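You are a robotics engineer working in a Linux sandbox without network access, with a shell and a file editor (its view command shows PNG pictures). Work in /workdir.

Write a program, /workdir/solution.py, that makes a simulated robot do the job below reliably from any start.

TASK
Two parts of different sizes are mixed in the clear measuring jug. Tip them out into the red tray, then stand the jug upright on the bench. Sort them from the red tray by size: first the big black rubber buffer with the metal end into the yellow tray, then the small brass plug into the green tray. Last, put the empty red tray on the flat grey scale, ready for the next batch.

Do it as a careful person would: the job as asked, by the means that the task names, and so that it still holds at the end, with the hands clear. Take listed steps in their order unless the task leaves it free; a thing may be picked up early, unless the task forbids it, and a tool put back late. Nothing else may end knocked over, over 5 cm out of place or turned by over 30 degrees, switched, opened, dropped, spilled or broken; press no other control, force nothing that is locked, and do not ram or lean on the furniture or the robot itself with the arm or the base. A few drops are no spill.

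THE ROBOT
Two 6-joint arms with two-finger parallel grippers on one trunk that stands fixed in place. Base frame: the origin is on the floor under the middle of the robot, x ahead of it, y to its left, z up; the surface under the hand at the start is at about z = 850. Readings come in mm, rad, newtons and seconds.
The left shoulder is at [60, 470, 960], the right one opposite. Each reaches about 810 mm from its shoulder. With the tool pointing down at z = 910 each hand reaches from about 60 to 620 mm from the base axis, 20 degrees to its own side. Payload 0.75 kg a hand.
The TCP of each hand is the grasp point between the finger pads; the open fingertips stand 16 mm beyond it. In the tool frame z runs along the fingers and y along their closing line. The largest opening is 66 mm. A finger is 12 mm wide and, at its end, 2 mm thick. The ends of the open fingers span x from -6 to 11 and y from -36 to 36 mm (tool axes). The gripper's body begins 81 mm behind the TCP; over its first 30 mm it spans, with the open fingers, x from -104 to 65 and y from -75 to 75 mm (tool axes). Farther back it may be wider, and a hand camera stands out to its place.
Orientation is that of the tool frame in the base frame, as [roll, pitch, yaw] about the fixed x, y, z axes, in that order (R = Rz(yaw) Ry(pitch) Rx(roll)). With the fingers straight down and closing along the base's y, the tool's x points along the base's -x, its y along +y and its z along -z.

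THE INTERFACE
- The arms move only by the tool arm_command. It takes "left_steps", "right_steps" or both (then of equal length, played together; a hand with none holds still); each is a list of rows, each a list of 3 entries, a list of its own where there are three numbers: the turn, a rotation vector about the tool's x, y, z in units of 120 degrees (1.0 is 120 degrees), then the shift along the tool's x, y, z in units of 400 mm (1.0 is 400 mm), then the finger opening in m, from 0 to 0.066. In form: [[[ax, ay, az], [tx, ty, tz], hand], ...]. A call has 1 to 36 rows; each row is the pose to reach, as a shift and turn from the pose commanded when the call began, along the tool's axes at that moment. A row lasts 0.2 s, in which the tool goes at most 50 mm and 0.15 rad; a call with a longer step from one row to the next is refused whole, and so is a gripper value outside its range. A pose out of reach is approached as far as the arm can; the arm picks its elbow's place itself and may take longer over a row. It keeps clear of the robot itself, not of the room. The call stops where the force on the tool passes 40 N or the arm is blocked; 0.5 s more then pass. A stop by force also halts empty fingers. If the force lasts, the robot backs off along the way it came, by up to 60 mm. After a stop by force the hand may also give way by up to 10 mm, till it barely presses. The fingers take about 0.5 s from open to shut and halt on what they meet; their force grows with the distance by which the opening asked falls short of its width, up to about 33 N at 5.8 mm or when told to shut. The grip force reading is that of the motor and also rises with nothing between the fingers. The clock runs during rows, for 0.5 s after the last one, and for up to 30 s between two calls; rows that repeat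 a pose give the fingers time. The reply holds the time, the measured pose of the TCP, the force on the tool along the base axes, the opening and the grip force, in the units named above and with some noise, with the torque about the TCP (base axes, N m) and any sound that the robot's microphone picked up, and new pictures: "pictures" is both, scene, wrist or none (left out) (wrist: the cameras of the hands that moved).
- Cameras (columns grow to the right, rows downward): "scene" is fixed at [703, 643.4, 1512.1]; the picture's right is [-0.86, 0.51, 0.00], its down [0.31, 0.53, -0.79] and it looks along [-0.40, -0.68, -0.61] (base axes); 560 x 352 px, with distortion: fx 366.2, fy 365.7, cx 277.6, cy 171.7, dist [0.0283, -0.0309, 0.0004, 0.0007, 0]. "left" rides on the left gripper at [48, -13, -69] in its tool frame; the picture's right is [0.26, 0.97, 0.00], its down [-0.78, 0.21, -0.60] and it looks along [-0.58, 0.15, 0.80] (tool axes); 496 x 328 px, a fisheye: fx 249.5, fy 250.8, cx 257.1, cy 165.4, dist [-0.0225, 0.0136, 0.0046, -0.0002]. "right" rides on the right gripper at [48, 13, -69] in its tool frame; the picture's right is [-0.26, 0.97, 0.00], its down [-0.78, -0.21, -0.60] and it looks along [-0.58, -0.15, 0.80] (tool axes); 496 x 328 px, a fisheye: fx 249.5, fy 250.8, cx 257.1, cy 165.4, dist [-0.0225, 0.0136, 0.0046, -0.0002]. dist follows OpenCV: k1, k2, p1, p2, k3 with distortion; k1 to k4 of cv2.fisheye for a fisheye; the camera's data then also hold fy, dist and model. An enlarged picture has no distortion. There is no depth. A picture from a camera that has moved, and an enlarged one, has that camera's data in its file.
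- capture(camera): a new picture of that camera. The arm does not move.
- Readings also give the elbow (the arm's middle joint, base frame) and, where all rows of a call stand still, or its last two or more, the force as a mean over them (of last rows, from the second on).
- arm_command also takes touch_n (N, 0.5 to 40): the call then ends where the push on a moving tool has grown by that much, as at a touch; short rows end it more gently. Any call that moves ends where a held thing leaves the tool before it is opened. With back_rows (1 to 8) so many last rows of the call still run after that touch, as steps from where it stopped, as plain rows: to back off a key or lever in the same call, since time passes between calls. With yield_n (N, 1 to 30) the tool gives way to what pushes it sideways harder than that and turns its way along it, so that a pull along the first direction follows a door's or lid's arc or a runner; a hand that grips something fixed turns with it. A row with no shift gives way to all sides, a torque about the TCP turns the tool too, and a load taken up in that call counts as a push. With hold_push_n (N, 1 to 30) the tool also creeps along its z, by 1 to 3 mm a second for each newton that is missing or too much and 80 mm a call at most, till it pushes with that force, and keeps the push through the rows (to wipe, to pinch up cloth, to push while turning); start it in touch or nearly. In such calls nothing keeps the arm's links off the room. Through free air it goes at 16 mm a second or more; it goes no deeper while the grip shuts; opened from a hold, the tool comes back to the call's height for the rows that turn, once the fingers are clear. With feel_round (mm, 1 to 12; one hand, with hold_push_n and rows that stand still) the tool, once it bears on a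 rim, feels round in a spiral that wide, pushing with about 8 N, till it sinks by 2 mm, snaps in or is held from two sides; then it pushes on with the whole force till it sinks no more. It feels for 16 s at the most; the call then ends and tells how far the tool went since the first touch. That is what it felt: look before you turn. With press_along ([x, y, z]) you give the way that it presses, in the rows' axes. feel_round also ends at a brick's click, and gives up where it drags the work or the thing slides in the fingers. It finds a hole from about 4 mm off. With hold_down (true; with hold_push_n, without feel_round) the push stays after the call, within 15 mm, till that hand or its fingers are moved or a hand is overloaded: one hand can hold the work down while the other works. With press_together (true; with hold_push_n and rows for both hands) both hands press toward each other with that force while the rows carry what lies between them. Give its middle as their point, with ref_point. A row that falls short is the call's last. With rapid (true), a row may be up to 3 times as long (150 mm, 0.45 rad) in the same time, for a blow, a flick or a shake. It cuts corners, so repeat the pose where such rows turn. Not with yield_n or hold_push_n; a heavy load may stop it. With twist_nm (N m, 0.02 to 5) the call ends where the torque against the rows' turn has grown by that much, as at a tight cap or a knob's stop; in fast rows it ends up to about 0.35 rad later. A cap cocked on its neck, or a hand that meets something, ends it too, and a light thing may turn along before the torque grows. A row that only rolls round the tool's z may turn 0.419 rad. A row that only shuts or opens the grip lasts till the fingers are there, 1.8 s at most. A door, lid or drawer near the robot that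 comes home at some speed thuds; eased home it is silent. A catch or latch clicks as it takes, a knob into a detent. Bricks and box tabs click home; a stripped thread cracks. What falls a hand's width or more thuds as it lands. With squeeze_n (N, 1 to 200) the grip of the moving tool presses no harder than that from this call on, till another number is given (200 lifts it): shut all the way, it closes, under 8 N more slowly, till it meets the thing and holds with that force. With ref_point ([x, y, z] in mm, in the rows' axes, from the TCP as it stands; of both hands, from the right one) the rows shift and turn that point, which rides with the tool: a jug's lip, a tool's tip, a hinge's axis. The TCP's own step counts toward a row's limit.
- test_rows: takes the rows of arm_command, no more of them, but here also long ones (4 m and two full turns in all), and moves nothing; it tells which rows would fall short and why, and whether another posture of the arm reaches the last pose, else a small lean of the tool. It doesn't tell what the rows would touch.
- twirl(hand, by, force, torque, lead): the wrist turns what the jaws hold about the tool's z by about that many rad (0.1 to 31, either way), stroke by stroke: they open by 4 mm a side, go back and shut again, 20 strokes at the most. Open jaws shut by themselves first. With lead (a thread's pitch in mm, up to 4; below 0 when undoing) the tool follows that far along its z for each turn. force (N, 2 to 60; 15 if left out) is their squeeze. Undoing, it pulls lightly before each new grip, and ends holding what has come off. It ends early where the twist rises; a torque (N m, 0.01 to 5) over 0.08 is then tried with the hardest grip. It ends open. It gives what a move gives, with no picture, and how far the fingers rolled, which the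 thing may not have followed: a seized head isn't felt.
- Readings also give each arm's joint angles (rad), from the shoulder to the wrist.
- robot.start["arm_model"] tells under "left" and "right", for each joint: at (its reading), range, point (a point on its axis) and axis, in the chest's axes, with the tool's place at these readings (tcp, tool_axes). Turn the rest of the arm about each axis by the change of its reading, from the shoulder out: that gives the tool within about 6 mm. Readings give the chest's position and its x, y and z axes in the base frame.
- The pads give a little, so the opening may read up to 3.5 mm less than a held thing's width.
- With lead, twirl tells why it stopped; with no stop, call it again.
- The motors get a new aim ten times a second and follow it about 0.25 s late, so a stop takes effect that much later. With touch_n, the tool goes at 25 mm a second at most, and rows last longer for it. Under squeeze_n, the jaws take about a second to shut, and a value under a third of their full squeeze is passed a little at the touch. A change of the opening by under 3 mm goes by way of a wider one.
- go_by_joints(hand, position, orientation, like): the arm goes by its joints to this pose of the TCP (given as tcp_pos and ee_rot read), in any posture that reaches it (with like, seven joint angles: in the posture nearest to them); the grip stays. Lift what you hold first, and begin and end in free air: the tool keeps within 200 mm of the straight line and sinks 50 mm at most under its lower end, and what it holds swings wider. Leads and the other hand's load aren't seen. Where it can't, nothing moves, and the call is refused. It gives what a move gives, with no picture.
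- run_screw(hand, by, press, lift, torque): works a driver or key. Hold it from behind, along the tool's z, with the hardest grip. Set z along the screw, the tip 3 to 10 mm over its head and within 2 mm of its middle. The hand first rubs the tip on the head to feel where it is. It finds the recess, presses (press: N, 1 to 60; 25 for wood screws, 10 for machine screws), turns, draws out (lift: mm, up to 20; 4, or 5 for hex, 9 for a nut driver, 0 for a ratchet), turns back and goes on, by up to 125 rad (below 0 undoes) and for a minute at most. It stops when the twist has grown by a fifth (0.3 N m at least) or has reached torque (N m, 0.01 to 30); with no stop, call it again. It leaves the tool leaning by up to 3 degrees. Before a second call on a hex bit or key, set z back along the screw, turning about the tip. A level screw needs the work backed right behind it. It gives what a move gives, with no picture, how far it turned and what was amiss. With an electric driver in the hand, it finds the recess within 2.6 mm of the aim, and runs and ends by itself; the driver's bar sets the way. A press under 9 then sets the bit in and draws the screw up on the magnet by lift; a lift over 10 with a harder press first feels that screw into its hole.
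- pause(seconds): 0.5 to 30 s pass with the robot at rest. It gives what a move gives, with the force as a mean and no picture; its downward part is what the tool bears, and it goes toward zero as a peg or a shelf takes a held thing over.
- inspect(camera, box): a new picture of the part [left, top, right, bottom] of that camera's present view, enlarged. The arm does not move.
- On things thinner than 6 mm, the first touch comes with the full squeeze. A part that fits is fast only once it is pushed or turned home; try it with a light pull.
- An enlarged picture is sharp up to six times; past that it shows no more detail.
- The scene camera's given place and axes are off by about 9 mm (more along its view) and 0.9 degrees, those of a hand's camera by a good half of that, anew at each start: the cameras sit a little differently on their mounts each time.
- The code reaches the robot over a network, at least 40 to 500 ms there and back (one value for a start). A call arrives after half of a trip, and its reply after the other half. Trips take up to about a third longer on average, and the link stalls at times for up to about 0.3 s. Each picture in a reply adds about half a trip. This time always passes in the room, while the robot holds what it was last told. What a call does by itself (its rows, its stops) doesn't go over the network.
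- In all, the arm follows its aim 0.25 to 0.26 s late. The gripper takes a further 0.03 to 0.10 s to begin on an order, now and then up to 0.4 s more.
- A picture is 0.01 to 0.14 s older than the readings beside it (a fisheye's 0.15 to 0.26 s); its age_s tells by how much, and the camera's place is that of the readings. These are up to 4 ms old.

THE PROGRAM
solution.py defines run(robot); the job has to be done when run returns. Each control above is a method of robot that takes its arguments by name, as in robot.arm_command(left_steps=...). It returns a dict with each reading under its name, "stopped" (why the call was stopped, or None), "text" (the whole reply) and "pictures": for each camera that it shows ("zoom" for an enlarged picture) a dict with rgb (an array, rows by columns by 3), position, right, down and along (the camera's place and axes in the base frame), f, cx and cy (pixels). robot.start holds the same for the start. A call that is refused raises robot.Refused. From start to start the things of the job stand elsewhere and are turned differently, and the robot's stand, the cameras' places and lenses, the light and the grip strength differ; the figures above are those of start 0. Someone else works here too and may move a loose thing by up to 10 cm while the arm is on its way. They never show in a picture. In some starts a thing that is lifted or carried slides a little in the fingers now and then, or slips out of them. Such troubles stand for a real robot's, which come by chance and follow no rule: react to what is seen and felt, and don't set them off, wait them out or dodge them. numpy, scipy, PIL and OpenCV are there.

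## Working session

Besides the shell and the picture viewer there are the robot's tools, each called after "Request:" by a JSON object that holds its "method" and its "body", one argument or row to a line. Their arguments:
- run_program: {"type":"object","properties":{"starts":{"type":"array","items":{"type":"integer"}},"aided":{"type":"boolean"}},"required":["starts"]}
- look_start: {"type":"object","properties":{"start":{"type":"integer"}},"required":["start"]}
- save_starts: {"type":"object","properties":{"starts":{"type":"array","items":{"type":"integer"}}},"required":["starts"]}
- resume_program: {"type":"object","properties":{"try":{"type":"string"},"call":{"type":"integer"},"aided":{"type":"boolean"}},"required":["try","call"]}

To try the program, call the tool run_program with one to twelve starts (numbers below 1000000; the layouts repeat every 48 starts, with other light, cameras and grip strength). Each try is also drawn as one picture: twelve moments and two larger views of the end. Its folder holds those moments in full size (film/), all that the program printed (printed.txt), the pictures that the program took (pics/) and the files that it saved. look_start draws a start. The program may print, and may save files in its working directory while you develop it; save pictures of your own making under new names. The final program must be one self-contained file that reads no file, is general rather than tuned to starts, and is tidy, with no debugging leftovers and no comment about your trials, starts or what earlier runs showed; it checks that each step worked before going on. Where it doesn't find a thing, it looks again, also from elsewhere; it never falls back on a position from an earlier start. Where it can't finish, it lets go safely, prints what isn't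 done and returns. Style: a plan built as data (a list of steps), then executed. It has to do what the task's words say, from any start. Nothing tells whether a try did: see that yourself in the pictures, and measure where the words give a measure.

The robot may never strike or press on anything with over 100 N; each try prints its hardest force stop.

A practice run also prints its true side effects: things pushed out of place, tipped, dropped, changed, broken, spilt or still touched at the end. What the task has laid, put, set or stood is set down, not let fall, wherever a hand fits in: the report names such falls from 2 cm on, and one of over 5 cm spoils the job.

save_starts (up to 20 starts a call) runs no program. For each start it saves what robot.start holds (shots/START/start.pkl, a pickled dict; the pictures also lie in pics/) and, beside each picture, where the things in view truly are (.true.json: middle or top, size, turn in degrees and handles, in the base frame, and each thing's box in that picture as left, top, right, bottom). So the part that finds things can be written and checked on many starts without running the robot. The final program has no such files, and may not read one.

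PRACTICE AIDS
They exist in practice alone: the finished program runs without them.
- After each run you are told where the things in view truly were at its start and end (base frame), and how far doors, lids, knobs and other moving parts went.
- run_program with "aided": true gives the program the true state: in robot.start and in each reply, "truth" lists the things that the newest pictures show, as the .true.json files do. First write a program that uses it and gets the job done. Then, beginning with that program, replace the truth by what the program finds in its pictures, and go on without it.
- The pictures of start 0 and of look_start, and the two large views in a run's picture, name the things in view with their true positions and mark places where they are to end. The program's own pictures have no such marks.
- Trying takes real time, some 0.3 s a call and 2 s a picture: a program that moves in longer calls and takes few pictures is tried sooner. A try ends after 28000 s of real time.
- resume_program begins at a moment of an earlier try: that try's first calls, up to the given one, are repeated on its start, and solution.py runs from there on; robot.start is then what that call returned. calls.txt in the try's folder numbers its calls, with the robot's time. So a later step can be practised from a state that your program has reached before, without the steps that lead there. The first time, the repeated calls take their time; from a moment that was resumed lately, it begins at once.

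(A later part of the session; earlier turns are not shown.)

Request:
{"method": "run_program", "body": {
  "starts": [40,41,43,44,45,46,47,1006],
  "aided": true
}}

```text
start 40: the program ran to its end; ended at 400 s after 140 calls; force stops 0; side effects: none; picture: runs/017_start40/film.png
truly, at the start (base frame, mm): measuring jug middle [320.0, 281.0, 922.0], turned -90.0 degrees; parts tray middle [281.0, 33.0, 867.0], turned 3.0 degrees; packing top top [600.0, 95.0, 850.0], turned -90.0 degrees; rubber buffer middle [320.0, 276.0, 879.0], turned -90.0 degrees; parts tray middle [487.0, 226.0, 867.0], turned 9.0 degrees; brass plug middle [320.0, 316.0, 869.0], turned -90.0 degrees; parts tray middle [499.0, 46.0, 867.0], turned 9.0 degrees; flat scale pan top [378.0, -154.0, 868.0], turned -90.0 degrees; flat scale middle [360.0, -154.0, 859.0], turned -90.0 degrees; flat scale tare button middle [274.0, -209.0, 869.0], slid to -0.0 (shut 0.0, open 2.0); microfibre cloth middle [516.0, 494.0, 862.0]; spray bottle middle [510.0, 630.0, 985.0], turned -70.0 degrees; sponge middle [290.0, 646.0, 866.0]
truly, at the end (base frame, mm): measuring jug middle [337.0, 431.0, 922.0], turned -93.0 degrees; parts tray middle [380.0, -153.0, 885.0], turned -91.0 degrees; packing top top [600.0, 95.0, 850.0], turned -90.0 degrees; rubber buffer middle [493.0, 222.0, 873.0], turned -89.0 degrees; parts tray middle [487.0, 226.0, 867.0], turned 9.0 degrees; brass plug middle [502.0, 36.0, 869.0], turned -2.0 degrees; parts tray middle [499.0, 46.0, 867.0], turned 9.0 degrees; flat scale pan top [378.0, -154.0, 868.0], turned -90.0 degrees; emergency stop button middle [490.0, -475.0, 920.0], slid to 0.0 (shut 0.0, open 8.0); reset button middle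 [490.0, -543.0, 901.0], slid to -0.0 (shut 0.0, open 4.0); spray bottle middle [510.0, 630.0, 985.0], turned -70.0 degrees; stop button middle [490.0, -611.0, 901.0], slid to -0.0 (shut 0.0, open 4.0); main switch middle [560.0, -475.0, 908.0], turned to 90.0 degrees (shut 0.0, open 90.0); microfibre cloth middle [516.0, 494.0, 862.0]; roller direction switch middle [560.0, -543.0, 907.0], turned to 90.0 degrees (shut 0.0, open 90.0); flat scale tare button middle [274.0, -209.0, 869.0], slid to -0.0 (shut 0.0, open 2.0)
truly, parts that move: flat scale tare button slides from 0 (shut) to 2 (open) mm: -0 at the start, -0 to -0 on the way, -0 at the end; emergency stop button slides from 0 (shut) to 8 (open) mm: 0 at the start, 0 to 0 on the way, 0 at the end; reset button slides from 0 (shut) to 4 (open) mm: -0 at the start, -0 to -0 on the way, -0 at the end; stop button slides from 0 (shut) to 4 (open) mm: -0 at the start, -0 to -0 on the way, -0 at the end; main switch turns from 0 (shut) to 90 (open) degrees: 90 at the start, 90 to 90 on the way, 90 at the end; start button slides from 0 (shut) to 4 (open) mm: -0 at the start, -0 to -0 on the way, -0 at the end; speed dial turns from 0 (shut) to 90 (open) degrees: 45 at the start, 45 to 45 on the way, 45 at the end; roller direction switch turns from 0 (shut) to 90 (open) degrees: 90 at the start, 90 to 90 on the way, 90 at the end
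Done.

start 41: the program ran to its end; ended at 400 s after 139 calls; force stops 0; side effects: none; picture: runs/017_start41/film.png
truly, at the start (base frame, mm): measuring jug middle [363.0, 235.0, 922.0], turned -90.0 degrees; parts tray middle [355.0, -3.0, 867.0], turned -34.0 degrees; packing top top [600.0, 95.0, 850.0], turned -90.0 degrees; rubber buffer middle [363.0, 230.0, 879.0], turned -90.0 degrees; parts tray middle [565.0, 202.0, 867.0], turned 118.0 degrees; brass plug middle [363.0, 270.0, 869.0], turned -90.0 degrees; parts tray middle [581.0, -16.0, 867.0], turned 180.0 degrees; flat scale pan top [421.0, -200.0, 868.0], turned -90.0 degrees; flat scale tare button middle [317.0, -255.0, 869.0], slid to -0.0 (shut 0.0, open 2.0); flat scale middle [403.0, -200.0, 859.0], turned -90.0 degrees
truly, at the end (base frame, mm): measuring jug middle [382.0, 388.0, 922.0], turned -92.0 degrees; parts tray middle [422.0, -200.0, 885.0], turned -90.0 degrees; packing top top [600.0, 95.0, 850.0], turned -90.0 degrees; rubber buffer middle [565.0, 200.0, 874.0], turned -61.0 degrees; parts tray middle [565.0, 202.0, 867.0], turned 118.0 degrees; brass plug middle [569.0, -10.0, 869.0], turned 2.0 degrees; parts tray middle [581.0, -16.0, 867.0], turned 180.0 degrees; flat scale pan top [421.0, -200.0, 868.0], turned -90.0 degrees; emergency stop button middle [490.0, -475.0, 920.0], slid to 0.0 (shut 0.0, open 8.0); sponge middle [333.0, 600.0, 866.0]; reset button middle [490.0, -543.0, 901.0], slid to -0.0 (shut 0.0, open 4.0); stop button middle [490.0, -611.0, 901.0], slid to -0.0 (shut 0.0, open 4.0); flat scale tare button middle [317.0, -255.0, 869.0], slid to -0.0 (shut 0.0, open 2.0); main switch middle [560.0, -475.0, 908.0],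 turned to 90.0 degrees (shut 0.0, open 90.0); roller direction switch middle [560.0, -543.0, 907.0], turned to 90.0 degrees (shut 0.0, open 90.0); microfibre cloth middle [515.0, 494.0, 862.0]
truly, parts that move: flat scale tare button slides from 0 (shut) to 2 (open) mm: -0 at the start, -0 to -0 on the way, -0 at the end; emergency stop button slides from 0 (shut) to 8 (open) mm: 0 at the start, 0 to 0 on the way, 0 at the end; reset button slides from 0 (shut) to 4 (open) mm: -0 at the start, -0 to -0 on the way, -0 at the end; stop button slides from 0 (shut) to 4 (open) mm: -0 at the start, -0 to -0 on the way, -0 at the end; main switch turns from 0 (shut) to 90 (open) degrees: 90 at the start, 90 to 90 on the way, 90 at the end; roller direction switch turns from 0 (shut) to 90 (open) degrees: 90 at the start, 90 to 90 on the way, 90 at the end; start button slides from 0 (shut) to 4 (open) mm: -0 at the start, -0 to -0 on the way, -0 at the end; mode switch turns from 0 (shut) to 90 (open) degrees: 0 at the start, 0 to 0 on the way, 0 at the end
Done.

start 43: the program ran to its end; ended at 390 s after 138 calls; force stops 0; side effects: none; picture: runs/017_start43/film.png
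truly, at the start (base frame, mm): measuring jug middle [320.0, 192.0, 922.0], turned -90.0 degrees; parts tray middle [286.0, -40.0, 867.0], turned 77.0 degrees; packing top top [600.0, 95.0, 850.0], turned -90.0 degrees; rubber buffer middle [320.0, 187.0, 879.0], turned -90.0 degrees; parts tray middle [501.0, 168.0, 867.0], turned -50.0 degrees; brass plug middle [320.0, 227.0, 869.0], turned -90.0 degrees; parts tray middle [575.0, -43.0, 867.0], turned -23.0 degrees; flat scale pan top [378.0, -243.0, 868.0], turned -90.0 degrees; flat scale middle [360.0, -243.0, 859.0], turned -90.0 degrees; flat scale tare button middle [274.0, -298.0, 869.0], slid to -0.0 (shut 0.0, open 2.0)
truly, at the end (base frame, mm): measuring jug middle [335.0, 341.0, 922.0], turned -94.0 degrees; parts tray middle [380.0, -243.0, 885.0], turned 90.0 degrees; packing top top [600.0, 95.0, 850.0], turned -90.0 degrees; rubber buffer middle [488.0, 156.0, 874.0], turned 26.0 degrees; parts tray middle [501.0, 168.0, 867.0], turned -50.0 degrees; brass plug middle [583.0, -40.0, 867.0], turned -7.0 degrees; parts tray middle [575.0, -43.0, 867.0], turned -23.0 degrees; flat scale pan top [378.0, -243.0, 868.0], turned -90.0 degrees; emergency stop button middle [490.0, -475.0, 920.0], slid to 0.0 (shut 0.0, open 8.0); flat scale tare button middle [274.0, -298.0, 869.0], slid to -0.0 (shut 0.0, open 2.0); reset button middle [490.0, -543.0, 901.0], slid to -0.0 (shut 0.0, open 4.0); stop button middle [490.0, -611.0, 901.0], slid to -0.0 (shut 0.0, open 4.0); main switch middle [560.0, -475.0, 908.0], turned to 90.0 degrees (shut 0.0, open 90.0); flat scale middle [360.0, -243.0, 859.0], turned -90.0 degrees; roller direction switch middle [560.0, -543.0, 907.0], turned to 90.0 degrees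 (shut 0.0, open 90.0); start button middle [490.0, -679.0, 901.0], slid to -0.0 (shut 0.0, open 4.0)
truly, parts that move: flat scale tare button slides from 0 (shut) to 2 (open) mm: -0 at the start, -0 to -0 on the way, -0 at the end; emergency stop button slides from 0 (shut) to 8 (open) mm: 0 at the start, 0 to 0 on the way, 0 at the end; reset button slides from 0 (shut) to 4 (open) mm: -0 at the start, -0 to -0 on the way, -0 at the end; stop button slides from 0 (shut) to 4 (open) mm: -0 at the start, -0 to -0 on the way, -0 at the end; main switch turns from 0 (shut) to 90 (open) degrees: 90 at the start, 90 to 90 on the way, 90 at the end; roller direction switch turns from 0 (shut) to 90 (open) degrees: 90 at the start, 90 to 90 on the way, 90 at the end; start button slides from 0 (shut) to 4 (open) mm: -0 at the start, -0 to -0 on the way, -0 at the end; spray bottle trigger turns from 0 (shut) to 20 (open) degrees: -0 at the start, -0 to -0 on the way, -0 at the end
Done.

start 44: the program ran to its end; ended at 430 s after 139 calls; force stops 0; side effects: none; picture: runs/017_start44/film.png
truly, at the start (base frame, mm): measuring jug middle [320.0, 188.0, 922.0], turned -90.0 degrees; parts tray middle [340.0, -53.0, 867.0], turned 11.0 degrees; packing top top [600.0, 95.0, 850.0], turned -90.0 degrees; rubber buffer middle [320.0, 183.0, 879.0], turned -90.0 degrees; parts tray middle [508.0, 149.0, 867.0], turned 84.0 degrees; brass plug middle [320.0, 223.0, 869.0], turned -90.0 degrees; parts tray middle [553.0, -34.0, 867.0], turned -10.0 degrees; flat scale pan top [378.0, -247.0, 868.0], turned -90.0 degrees; flat scale middle [360.0, -247.0, 859.0], turned -90.0 degrees; flat scale tare button middle [274.0, -302.0, 869.0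], slid to -0.0 (shut 0.0, open 2.0); sponge middle [290.0, 553.0, 866.0]
truly, at the end (base frame, mm): measuring jug middle [343.0, 271.0, 922.0], turned -97.0 degrees; parts tray middle [378.0, -250.0, 885.0], turned -91.0 degrees; packing top top [600.0, 95.0, 850.0], turned -90.0 degrees; rubber buffer middle [523.0, 150.0, 874.0], turned 105.0 degrees; parts tray middle [508.0, 149.0, 867.0], turned 84.0 degrees; brass plug middle [556.0, -30.0, 867.0], turned -124.0 degrees; parts tray middle [553.0, -34.0, 867.0], turned -10.0 degrees; flat scale pan top [378.0, -247.0, 868.0], turned -90.0 degrees; emergency stop button middle [490.0, -475.0, 920.0], slid to 0.0 (shut 0.0, open 8.0); flat scale tare button middle [274.0, -302.0, 869.0], slid to -0.0 (shut 0.0, open 2.0); reset button middle [490.0, -543.0, 901.0], slid to -0.0 (shut 0.0, open 4.0); stop button middle [490.0, -611.0, 901.0], slid to -0.0 (shut 0.0, open 4.0); main switch middle [560.0, -475.0, 908.0], turned to 90.0 degrees (shut 0.0, open 90.0); flat scale middle [360.0, -247.0, 859.0], turned -90.0 degrees; roller direction switch middle [560.0, -543.0, 907.0], turned to 90.0 degrees (shut 0.0, open 90.0); start button middle [490.0, -679.0, 901.0], slid to -0.0 (shut 0.0, open 4.0)
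truly, parts that move: flat scale tare button slides from 0 (shut) to 2 (open) mm: -0 at the start, -0 to -0 on the way, -0 at the end; emergency stop button slides from 0 (shut) to 8 (open) mm: 0 at the start, 0 to 0 on the way, 0 at the end; reset button slides from 0 (shut) to 4 (open) mm: -0 at the start, -0 to -0 on the way, -0 at the end; stop button slides from 0 (shut) to 4 (open) mm: -0 at the start, -0 to -0 on the way, -0 at the end; roller direction switch turns from 0 (shut) to 90 (open) degrees: 90 at the start, 90 to 90 on the way, 90 at the end; start button slides from 0 (shut) to 4 (open) mm: -0 at the start, -0 to -0 on the way, -0 at the end; mode switch turns from 0 (shut) to 90 (open) degrees: 0 at the start, 0 to 0 on the way, 0 at the end; main switch turns from 0 (shut) to 90 (open) degrees: 90 at the start, 90 to 90 on the way, 90 at the end
Done.

start 45: the program ran to its end; ended at 362 s after 138 calls; force stops 0; side effects: none; picture: runs/017_start45/film.png
truly, at the start (base frame, mm): measuring jug middle [401.0, 285.0, 922.0], turned -90.0 degrees; parts tray middle [378.0, 38.0, 867.0], turned -15.0 degrees; packing top top [650.0, 145.0, 850.0], turned -90.0 degrees; rubber buffer middle [401.0, 280.0, 879.0], turned -90.0 degrees; parts tray middle [603.0, 207.0, 867.0], turned -7.0 degrees; brass plug middle [401.0, 320.0, 869.0], turned -90.0 degrees; parts tray middle [591.0, 27.0, 867.0], turned 169.0 degrees; flat scale pan top [459.0, -150.0, 868.0], turned -90.0 degrees; emergency stop button middle [540.0, -425.0, 920.0], slid to 0.0 (shut 0.0, open 8.0); reset button middle [540.0, -493.0, 901.0], slid to -0.0 (shut 0.0, open 4.0); stop button middle [540.0, -561.0, 901.0], slid to -0.0 (shut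 0.0, open 4.0); start button middle [540.0, -629.0, 901.0], slid to -0.0 (shut 0.0, open 4.0); flat scale tare button middle [355.0, -205.0, 869.0], slid to -0.0 (shut 0.0, open 2.0); roller direction switch middle [610.0, -493.0, 907.0], turned to 90.0 degrees (shut 0.0, open 90.0); main switch middle [610.0, -425.0, 908.0], turned to 90.0 degrees (shut 0.0, open 90.0); mode switch middle [610.0, -561.0, 907.0], turned to 0.0 degrees (shut 0.0, open 90.0)
truly, at the end (base frame, mm): measuring jug middle [412.0, 445.0, 922.0], turned -82.0 degrees; parts tray middle [460.0, -150.0, 885.0], turned -91.0 degrees; packing top top [650.0, 145.0, 850.0], turned -90.0 degrees; rubber buffer middle [608.0, 205.0, 873.0], turned 129.0 degrees; parts tray middle [603.0, 207.0, 867.0], turned -7.0 degrees; brass plug middle [565.0, 23.0, 867.0], turned 64.0 degrees; parts tray middle [589.0, 29.0, 867.0], turned 169.0 degrees; flat scale pan top [459.0, -150.0, 868.0], turned -90.0 degrees; emergency stop button middle [540.0, -425.0, 920.0], slid to 0.0 (shut 0.0, open 8.0); reset button middle [540.0, -493.0, 901.0], slid to -0.0 (shut 0.0, open 4.0); stop button middle [540.0, -561.0, 901.0], slid to -0.0 (shut 0.0, open 4.0); flat scale tare button middle [355.0, -205.0, 869.0], slid to -0.0 (shut 0.0, open 2.0); start button middle [540.0, -629.0, 901.0], slid to -0.0 (shut 0.0, open 4.0); microfibre cloth middle [565.0, 544.0, 862.0]; roller direction switch middle [610.0, -493.0, 907.0], turned to 90.0 degrees (shut 0.0, open 90.0); main switch middle [610.0, -425.0, 908.0], turned to 90.0 degrees (shut 0.0, open 90.0)
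truly, parts that move: emergency stop button slides from 0 (shut) to 8 (open) mm: 0 at the start, 0 to 0 on the way, 0 at the end; reset button slides from 0 (shut) to 4 (open) mm: -0 at the start, -0 to -0 on the way, -0 at the end; stop button slides from 0 (shut) to 4 (open) mm: -0 at the start, -0 to -0 on the way, -0 at the end; start button slides from 0 (shut) to 4 (open) mm: -0 at the start, -0 to -0 on the way, -0 at the end; flat scale tare button slides from 0 (shut) to 2 (open) mm: -0 at the start, -0 to -0 on the way, -0 at the end; roller direction switch turns from 0 (shut) to 90 (open) degrees: 90 at the start, 90 to 90 on the way, 90 at the end; main switch turns from 0 (shut) to 90 (open) degrees: 90 at the start, 90 to 90 on the way, 90 at the end; mode switch turns from 0 (shut) to 90 (open) degrees: 0 at the start, 0 to 0 on the way, 0 at the end
Done.

start 46: the program ran to its end; ended at 424 s after 140 calls; force stops 0; side effects: none; picture: runs/017_start46/film.png
truly, at the start (base frame, mm): measuring jug middle [373.0, 235.0, 922.0], turned -90.0 degrees; parts tray middle [296.0, 15.0, 867.0], turned -52.0 degrees; packing top top [600.0, 95.0, 850.0], turned -90.0 degrees; rubber buffer middle [373.0, 230.0, 879.0], turned -90.0 degrees; parts tray middle [559.0, 201.0, 867.0], turned 94.0 degrees; brass plug middle [373.0, 270.0, 869.0], turned -90.0 degrees; parts tray middle [553.0, -31.0, 867.0], turned -177.0 degrees; flat scale pan top [431.0, -200.0, 868.0], turned -90.0 degrees; emergency stop button middle [490.0, -475.0, 920.0], slid to 0.0 (shut 0.0, open 8.0); reset button middle [490.0, -543.0, 901.0], slid to -0.0 (shut 0.0, open 4.0); stop button middle [490.0, -611.0, 901.0], slid to -0.0 (shut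 0.0, open 4.0); main switch middle [560.0, -475.0, 908.0], turned to 90.0 degrees (shut 0.0, open 90.0); flat scale tare button middle [327.0, -255.0, 869.0], slid to -0.0 (shut 0.0, open 2.0); roller direction switch middle [560.0, -543.0, 907.0], turned to 90.0 degrees (shut 0.0, open 90.0); start button middle [490.0, -679.0, 901.0], slid to -0.0 (shut 0.0, open 4.0); mode switch middle [560.0, -611.0, 907.0], turned to 0.0 degrees (shut 0.0, open 90.0)
truly, at the end (base frame, mm): measuring jug middle [389.0, 393.0, 922.0], turned -92.0 degrees; parts tray middle [433.0, -201.0, 885.0], turned -90.0 degrees; packing top top [600.0, 95.0, 850.0], turned -90.0 degrees; rubber buffer middle [562.0, 197.0, 873.0], turned -89.0 degrees; parts tray middle [560.0, 201.0, 867.0], turned 94.0 degrees; brass plug middle [569.0, -55.0, 867.0], turned 7.0 degrees; parts tray middle [553.0, -31.0, 867.0], turned -177.0 degrees; flat scale pan top [431.0, -200.0, 868.0], turned -90.0 degrees; emergency stop button middle [490.0, -475.0, 920.0], slid to 0.0 (shut 0.0, open 8.0); sponge middle [343.0, 600.0, 866.0]; reset button middle [490.0, -543.0, 901.0], slid to -0.0 (shut 0.0, open 4.0); flat scale tare button middle [327.0, -255.0, 869.0], slid to -0.0 (shut 0.0, open 2.0); stop button middle [490.0, -611.0, 901.0], slid to -0.0 (shut 0.0, open 4.0); main switch middle [560.0, -475.0, 908.0], turned to 90.0 degrees (shut 0.0, open 90.0); roller direction switch middle [560.0, -543.0, 907.0], turned to 90.0 degrees (shut 0.0, open 90.0); start button middle [490.0, -679.0, 901.0], slid to -0.0 (shut 0.0, open 4.0)
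truly, parts that move: emergency stop button slides from 0 (shut) to 8 (open) mm: 0 at the start, 0 to 0 on the way, 0 at the end; reset button slides from 0 (shut) to 4 (open) mm: -0 at the start, -0 to -0 on the way, -0 at the end; stop button slides from 0 (shut) to 4 (open) mm: -0 at the start, -0 to -0 on the way, -0 at the end; main switch turns from 0 (shut) to 90 (open) degrees: 90 at the start, 90 to 90 on the way, 90 at the end; flat scale tare button slides from 0 (shut) to 2 (open) mm: -0 at the start, -0 to -0 on the way, -0 at the end; roller direction switch turns from 0 (shut) to 90 (open) degrees: 90 at the start, 90 to 90 on the way, 90 at the end; start button slides from 0 (shut) to 4 (open) mm: -0 at the start, -0 to -0 on the way, -0 at the end; mode switch turns from 0 (shut) to 90 (open) degrees: 0 at the start, 0 to 0 on the way, 0 at the end
Done.

start 47: the program ran to its end; ended at 439 s after 139 calls; force stops 0; side effects: none; picture: runs/017_start47/film.png
truly, at the start (base frame, mm): measuring jug middle [320.0, 279.0, 922.0], turned -90.0 degrees; parts tray middle [270.0, 31.0, 867.0], turned -179.0 degrees; packing top top [600.0, 95.0, 850.0], turned -90.0 degrees; rubber buffer middle [320.0, 274.0, 879.0], turned -90.0 degrees; parts tray middle [548.0, 233.0, 867.0], turned 42.0 degrees; brass plug middle [320.0, 314.0, 869.0], turned -90.0 degrees; parts tray middle [508.0, 46.0, 867.0], turned 0.0 degrees; flat scale pan top [378.0, -156.0, 868.0], turned -90.0 degrees; emergency stop button middle [490.0, -475.0, 920.0], slid to 0.0 (shut 0.0, open 8.0); reset button middle [490.0, -543.0, 901.0], slid to -0.0 (shut 0.0, open 4.0); stop button middle [490.0, -611.0, 901.0], slid to -0.0 (shut 0.0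, open 4.0); main switch middle [560.0, -475.0, 908.0], turned to 90.0 degrees (shut 0.0, open 90.0); roller direction switch middle [560.0, -543.0, 907.0], turned to 90.0 degrees (shut 0.0, open 90.0); start button middle [490.0, -679.0, 901.0], slid to -0.0 (shut 0.0, open 4.0); mode switch middle [560.0, -611.0, 907.0], turned to 0.0 degrees (shut 0.0, open 90.0); flat scale tare button middle [274.0, -211.0, 869.0], slid to -0.0 (shut 0.0, open 2.0)
truly, at the end (base frame, mm): measuring jug middle [339.0, 396.0, 922.0], turned -90.0 degrees; parts tray middle [378.0, -153.0, 885.0], turned 91.0 degrees; packing top top [600.0, 95.0, 850.0], turned -90.0 degrees; rubber buffer middle [560.0, 223.0, 879.0], turned -35.0 degrees; parts tray middle [548.0, 232.0, 867.0], turned 42.0 degrees; brass plug middle [509.0, 41.0, 867.0], turned 120.0 degrees; parts tray middle [508.0, 46.0, 867.0], turned 0.0 degrees; flat scale pan top [378.0, -156.0, 868.0], turned -90.0 degrees; emergency stop button middle [490.0, -475.0, 920.0], slid to 0.0 (shut 0.0, open 8.0); sponge middle [290.0, 644.0, 866.0]; reset button middle [490.0, -543.0, 901.0], slid to -0.0 (shut 0.0, open 4.0); stop button middle [490.0, -611.0, 901.0], slid to -0.0 (shut 0.0, open 4.0); main switch middle [560.0, -475.0, 908.0], turned to 90.0 degrees (shut 0.0, open 90.0); flat scale tare button middle [274.0, -211.0, 869.0], slid to -0.0 (shut 0.0, open 2.0); roller direction switch middle [560.0, -543.0, 907.0], turned to 90.0 degrees (shut 0.0, open 90.0); start button middle [490.0, -679.0, 901.0], slid to -0.0 (shut 0.0, open 4.0)
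truly, parts that move: emergency stop button slides from 0 (shut) to 8 (open) mm: 0 at the start, 0 to 0 on the way, 0 at the end; reset button slides from 0 (shut) to 4 (open) mm: -0 at the start, -0 to -0 on the way, -0 at the end; stop button slides from 0 (shut) to 4 (open) mm: -0 at the start, -0 to -0 on the way, -0 at the end; main switch turns from 0 (shut) to 90 (open) degrees: 90 at the start, 90 to 90 on the way, 90 at the end; roller direction switch turns from 0 (shut) to 90 (open) degrees: 90 at the start, 90 to 90 on the way, 90 at the end; start button slides from 0 (shut) to 4 (open) mm: -0 at the start, -0 to -0 on the way, -0 at the end; mode switch turns from 0 (shut) to 90 (open) degrees: 0 at the start, 0 to 0 on the way, 0 at the end; flat scale tare button slides from 0 (shut) to 2 (open) mm: -0 at the start, -0 to -0 on the way, -0 at the end
Done.

start 1006: the program ran to its end; ended at 391 s after 141 calls; force stops 0; side effects: none; picture: runs/017_start1006/film.png
truly, at the start (base frame, mm): measuring jug middle [373.0, 235.0, 922.0], turned -90.0 degrees; parts tray middle [296.0, 15.0, 867.0], turned -53.0 degrees; packing top top [600.0, 95.0, 850.0], turned -90.0 degrees; rubber buffer middle [373.0, 230.0, 879.0], turned -90.0 degrees; parts tray middle [559.0, 201.0, 867.0], turned 94.0 degrees; brass plug middle [373.0, 270.0, 869.0], turned -90.0 degrees; parts tray middle [553.0, -31.0, 867.0], turned -177.0 degrees; flat scale pan top [431.0, -200.0, 868.0], turned -90.0 degrees; flat scale middle [413.0, -200.0, 859.0], turned -90.0 degrees; flat scale tare button middle [327.0, -255.0, 869.0], slid to -0.0 (shut 0.0, open 2.0)
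truly, at the end (base frame, mm): measuring jug middle [388.0, 392.0, 922.0], turned -97.0 degrees; parts tray middle [430.0, -199.0, 885.0], turned -90.0 degrees; packing top top [600.0, 95.0, 850.0], turned -90.0 degrees; rubber buffer middle [566.0, 200.0, 873.0], turned -88.0 degrees; parts tray middle [559.0, 201.0, 867.0], turned 94.0 degrees; brass plug middle [551.0, -30.0, 867.0], turned -1.0 degrees; parts tray middle [553.0, -31.0, 867.0], turned -177.0 degrees; flat scale pan top [431.0, -200.0, 868.0], turned -90.0 degrees; emergency stop button middle [490.0, -475.0, 920.0], slid to 0.0 (shut 0.0, open 8.0); sponge middle [343.0, 600.0, 866.0]; reset button middle [490.0, -543.0, 901.0], slid to -0.0 (shut 0.0, open 4.0); stop button middle [490.0, -611.0, 901.0], slid to -0.0 (shut 0.0, open 4.0); flat scale tare button middle [327.0, -255.0, 869.0], slid to -0.0 (shut 0.0, open 2.0); main switch middle [560.0, -475.0, 908.0], turned to 90.0 degrees (shut 0.0, open 90.0); microfibre cloth middle [516.0, 494.0, 862.0]; roller direction switch middle [560.0, -543.0, 907.0], turned to 90.0 degrees (shut 0.0, open 90.0)
truly, parts that move: flat scale tare button slides from 0 (shut) to 2 (open) mm: -0 at the start, -0 to -0 on the way, -0 at the end; reset button slides from 0 (shut) to 4 (open) mm: -0 at the start, -0 to -0 on the way, -0 at the end; stop button slides from 0 (shut) to 4 (open) mm: -0 at the start, -0 to -0 on the way, -0 at the end; main switch turns from 0 (shut) to 90 (open) degrees: 90 at the start, 90 to 90 on the way, 90 at the end; roller direction switch turns from 0 (shut) to 90 (open) degrees: 90 at the start, 90 to 90 on the way, 90 at the end; start button slides from 0 (shut) to 4 (open) mm: -0 at the start, -0 to -0 on the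 way, -0 at the end; mode switch turns from 0 (shut) to 90 (open) degrees: 0 at the start, 0 to 0 on the way, 0 at the end; speed dial turns from 0 (shut) to 90 (open) degrees: 45 at the start, 45 to 45 on the way, 45 at the end
Done.
```

```bash
cd /workdir/dev; python dg.py 017 | cut -c1-260
```

```text
start1006 jug .67 .53 .59 | gap 8.3 37.9 26.5 2.0 | buff .87@90 .88@90 .86@90 .83@89 .81@91 | plug .78@90 .67@93 .72@85 .68@93 .79@91 .72@94 | grasp l8.8/54/40 l7.7/54/40 r6.0/37/31 r4.7/38/24 | scale .91 .74 .69 | cpu 140
start40 jug .68 .45 .56 | gap 5.8 28.8 22.1 2.1 | buff .84@90 .83@90 .80@90 .78@90 .81@90 | plug .87@2 .76@0 .90@1 .87@1 .83@2 .87@3 | grasp l6.8/39/30 l5.6/39/30 l7.8/38/24 l6.6/38/24 | scale .88 .74 .67 | cpu 144
start41 jug .70 .54 .53 | gap 6.4 38.7 29.6 2.0 | buff .74@92 .82@94 .76@90 .79@90 .76@90 | plug .84@8 .74@165 .92@10 .85@178 .88@180 .87@180 | grasp l7.8/54/40 l7.0/54/40 r8.7/45/31 r7.5/45/31 | scale .89 .75 .63 | cpu 147
start43 jug .71 .45 .47 | gap 6.5 29.2 30.5 2.3 | buff .84@114 .87@114 .87@117 .74@120 .89@89 | plug .83@98 .58@96 .83@102 .82@99 .89@99 .73@100 | grasp l5.3/36/30 l3.7/36/30 r8.4/45/31 r7.2/45/31 | scale .91 .74 .65 | cpu 140
start44 jug .67 .52 .57 | gap 8.8 38.3 29.5 2.2 | buff .87@94 .91@89 .88@90 .69@90 .84@90 .16@4 | plug .80@97 .73@94 .80@98 .73@97 .79@99 .71@95 | grasp l8.1/49/40 l7.2/54/40 r7.8/36/30 r6.6/36/30 | scale .91 .75 .73 | cpu 152
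start45 jug .67 .39 .58 | gap 7.9 49.1 29.8 2.4 | buff .85@90 .86@91 .83@90 .84@90 .63@95 | plug .72@95 .64@96 .76@100 .73@98 .85@98 .79@96 | grasp l8.2/64/50 l7.0/64/50 l8.1/44/30 l7.0/44/30 | scale .92 .79 .50 | cpu 133
start46 jug .72 .51 .51 | gap 6.3 38.7 30.1 2.5 | buff .87@90 .87@91 .84@90 .80@92 .75@91 .19@92 | plug .85@97 .78@97 .86@100 .78@100 .80@93 .77@97 | grasp l7.6/49/40 l6.5/54/40 l8.3/45/31 l7.2/45/31 | scale .91 .72 .68 | cpu 151
start47 jug .73 .48 .61 | gap 6.0 38.3 29.7 2.1 | buff .90@2 .91@2 .88@0 .88@0 .79@1 .25@90 | plug .82@98 .72@97 .81@94 .74@94 .86@99 .81@102 | grasp l8.9/54/40 l7.7/54/40 l8.3/44/30 l7.1/44/30 | scale .88 .65 .63 | cpu 151
```

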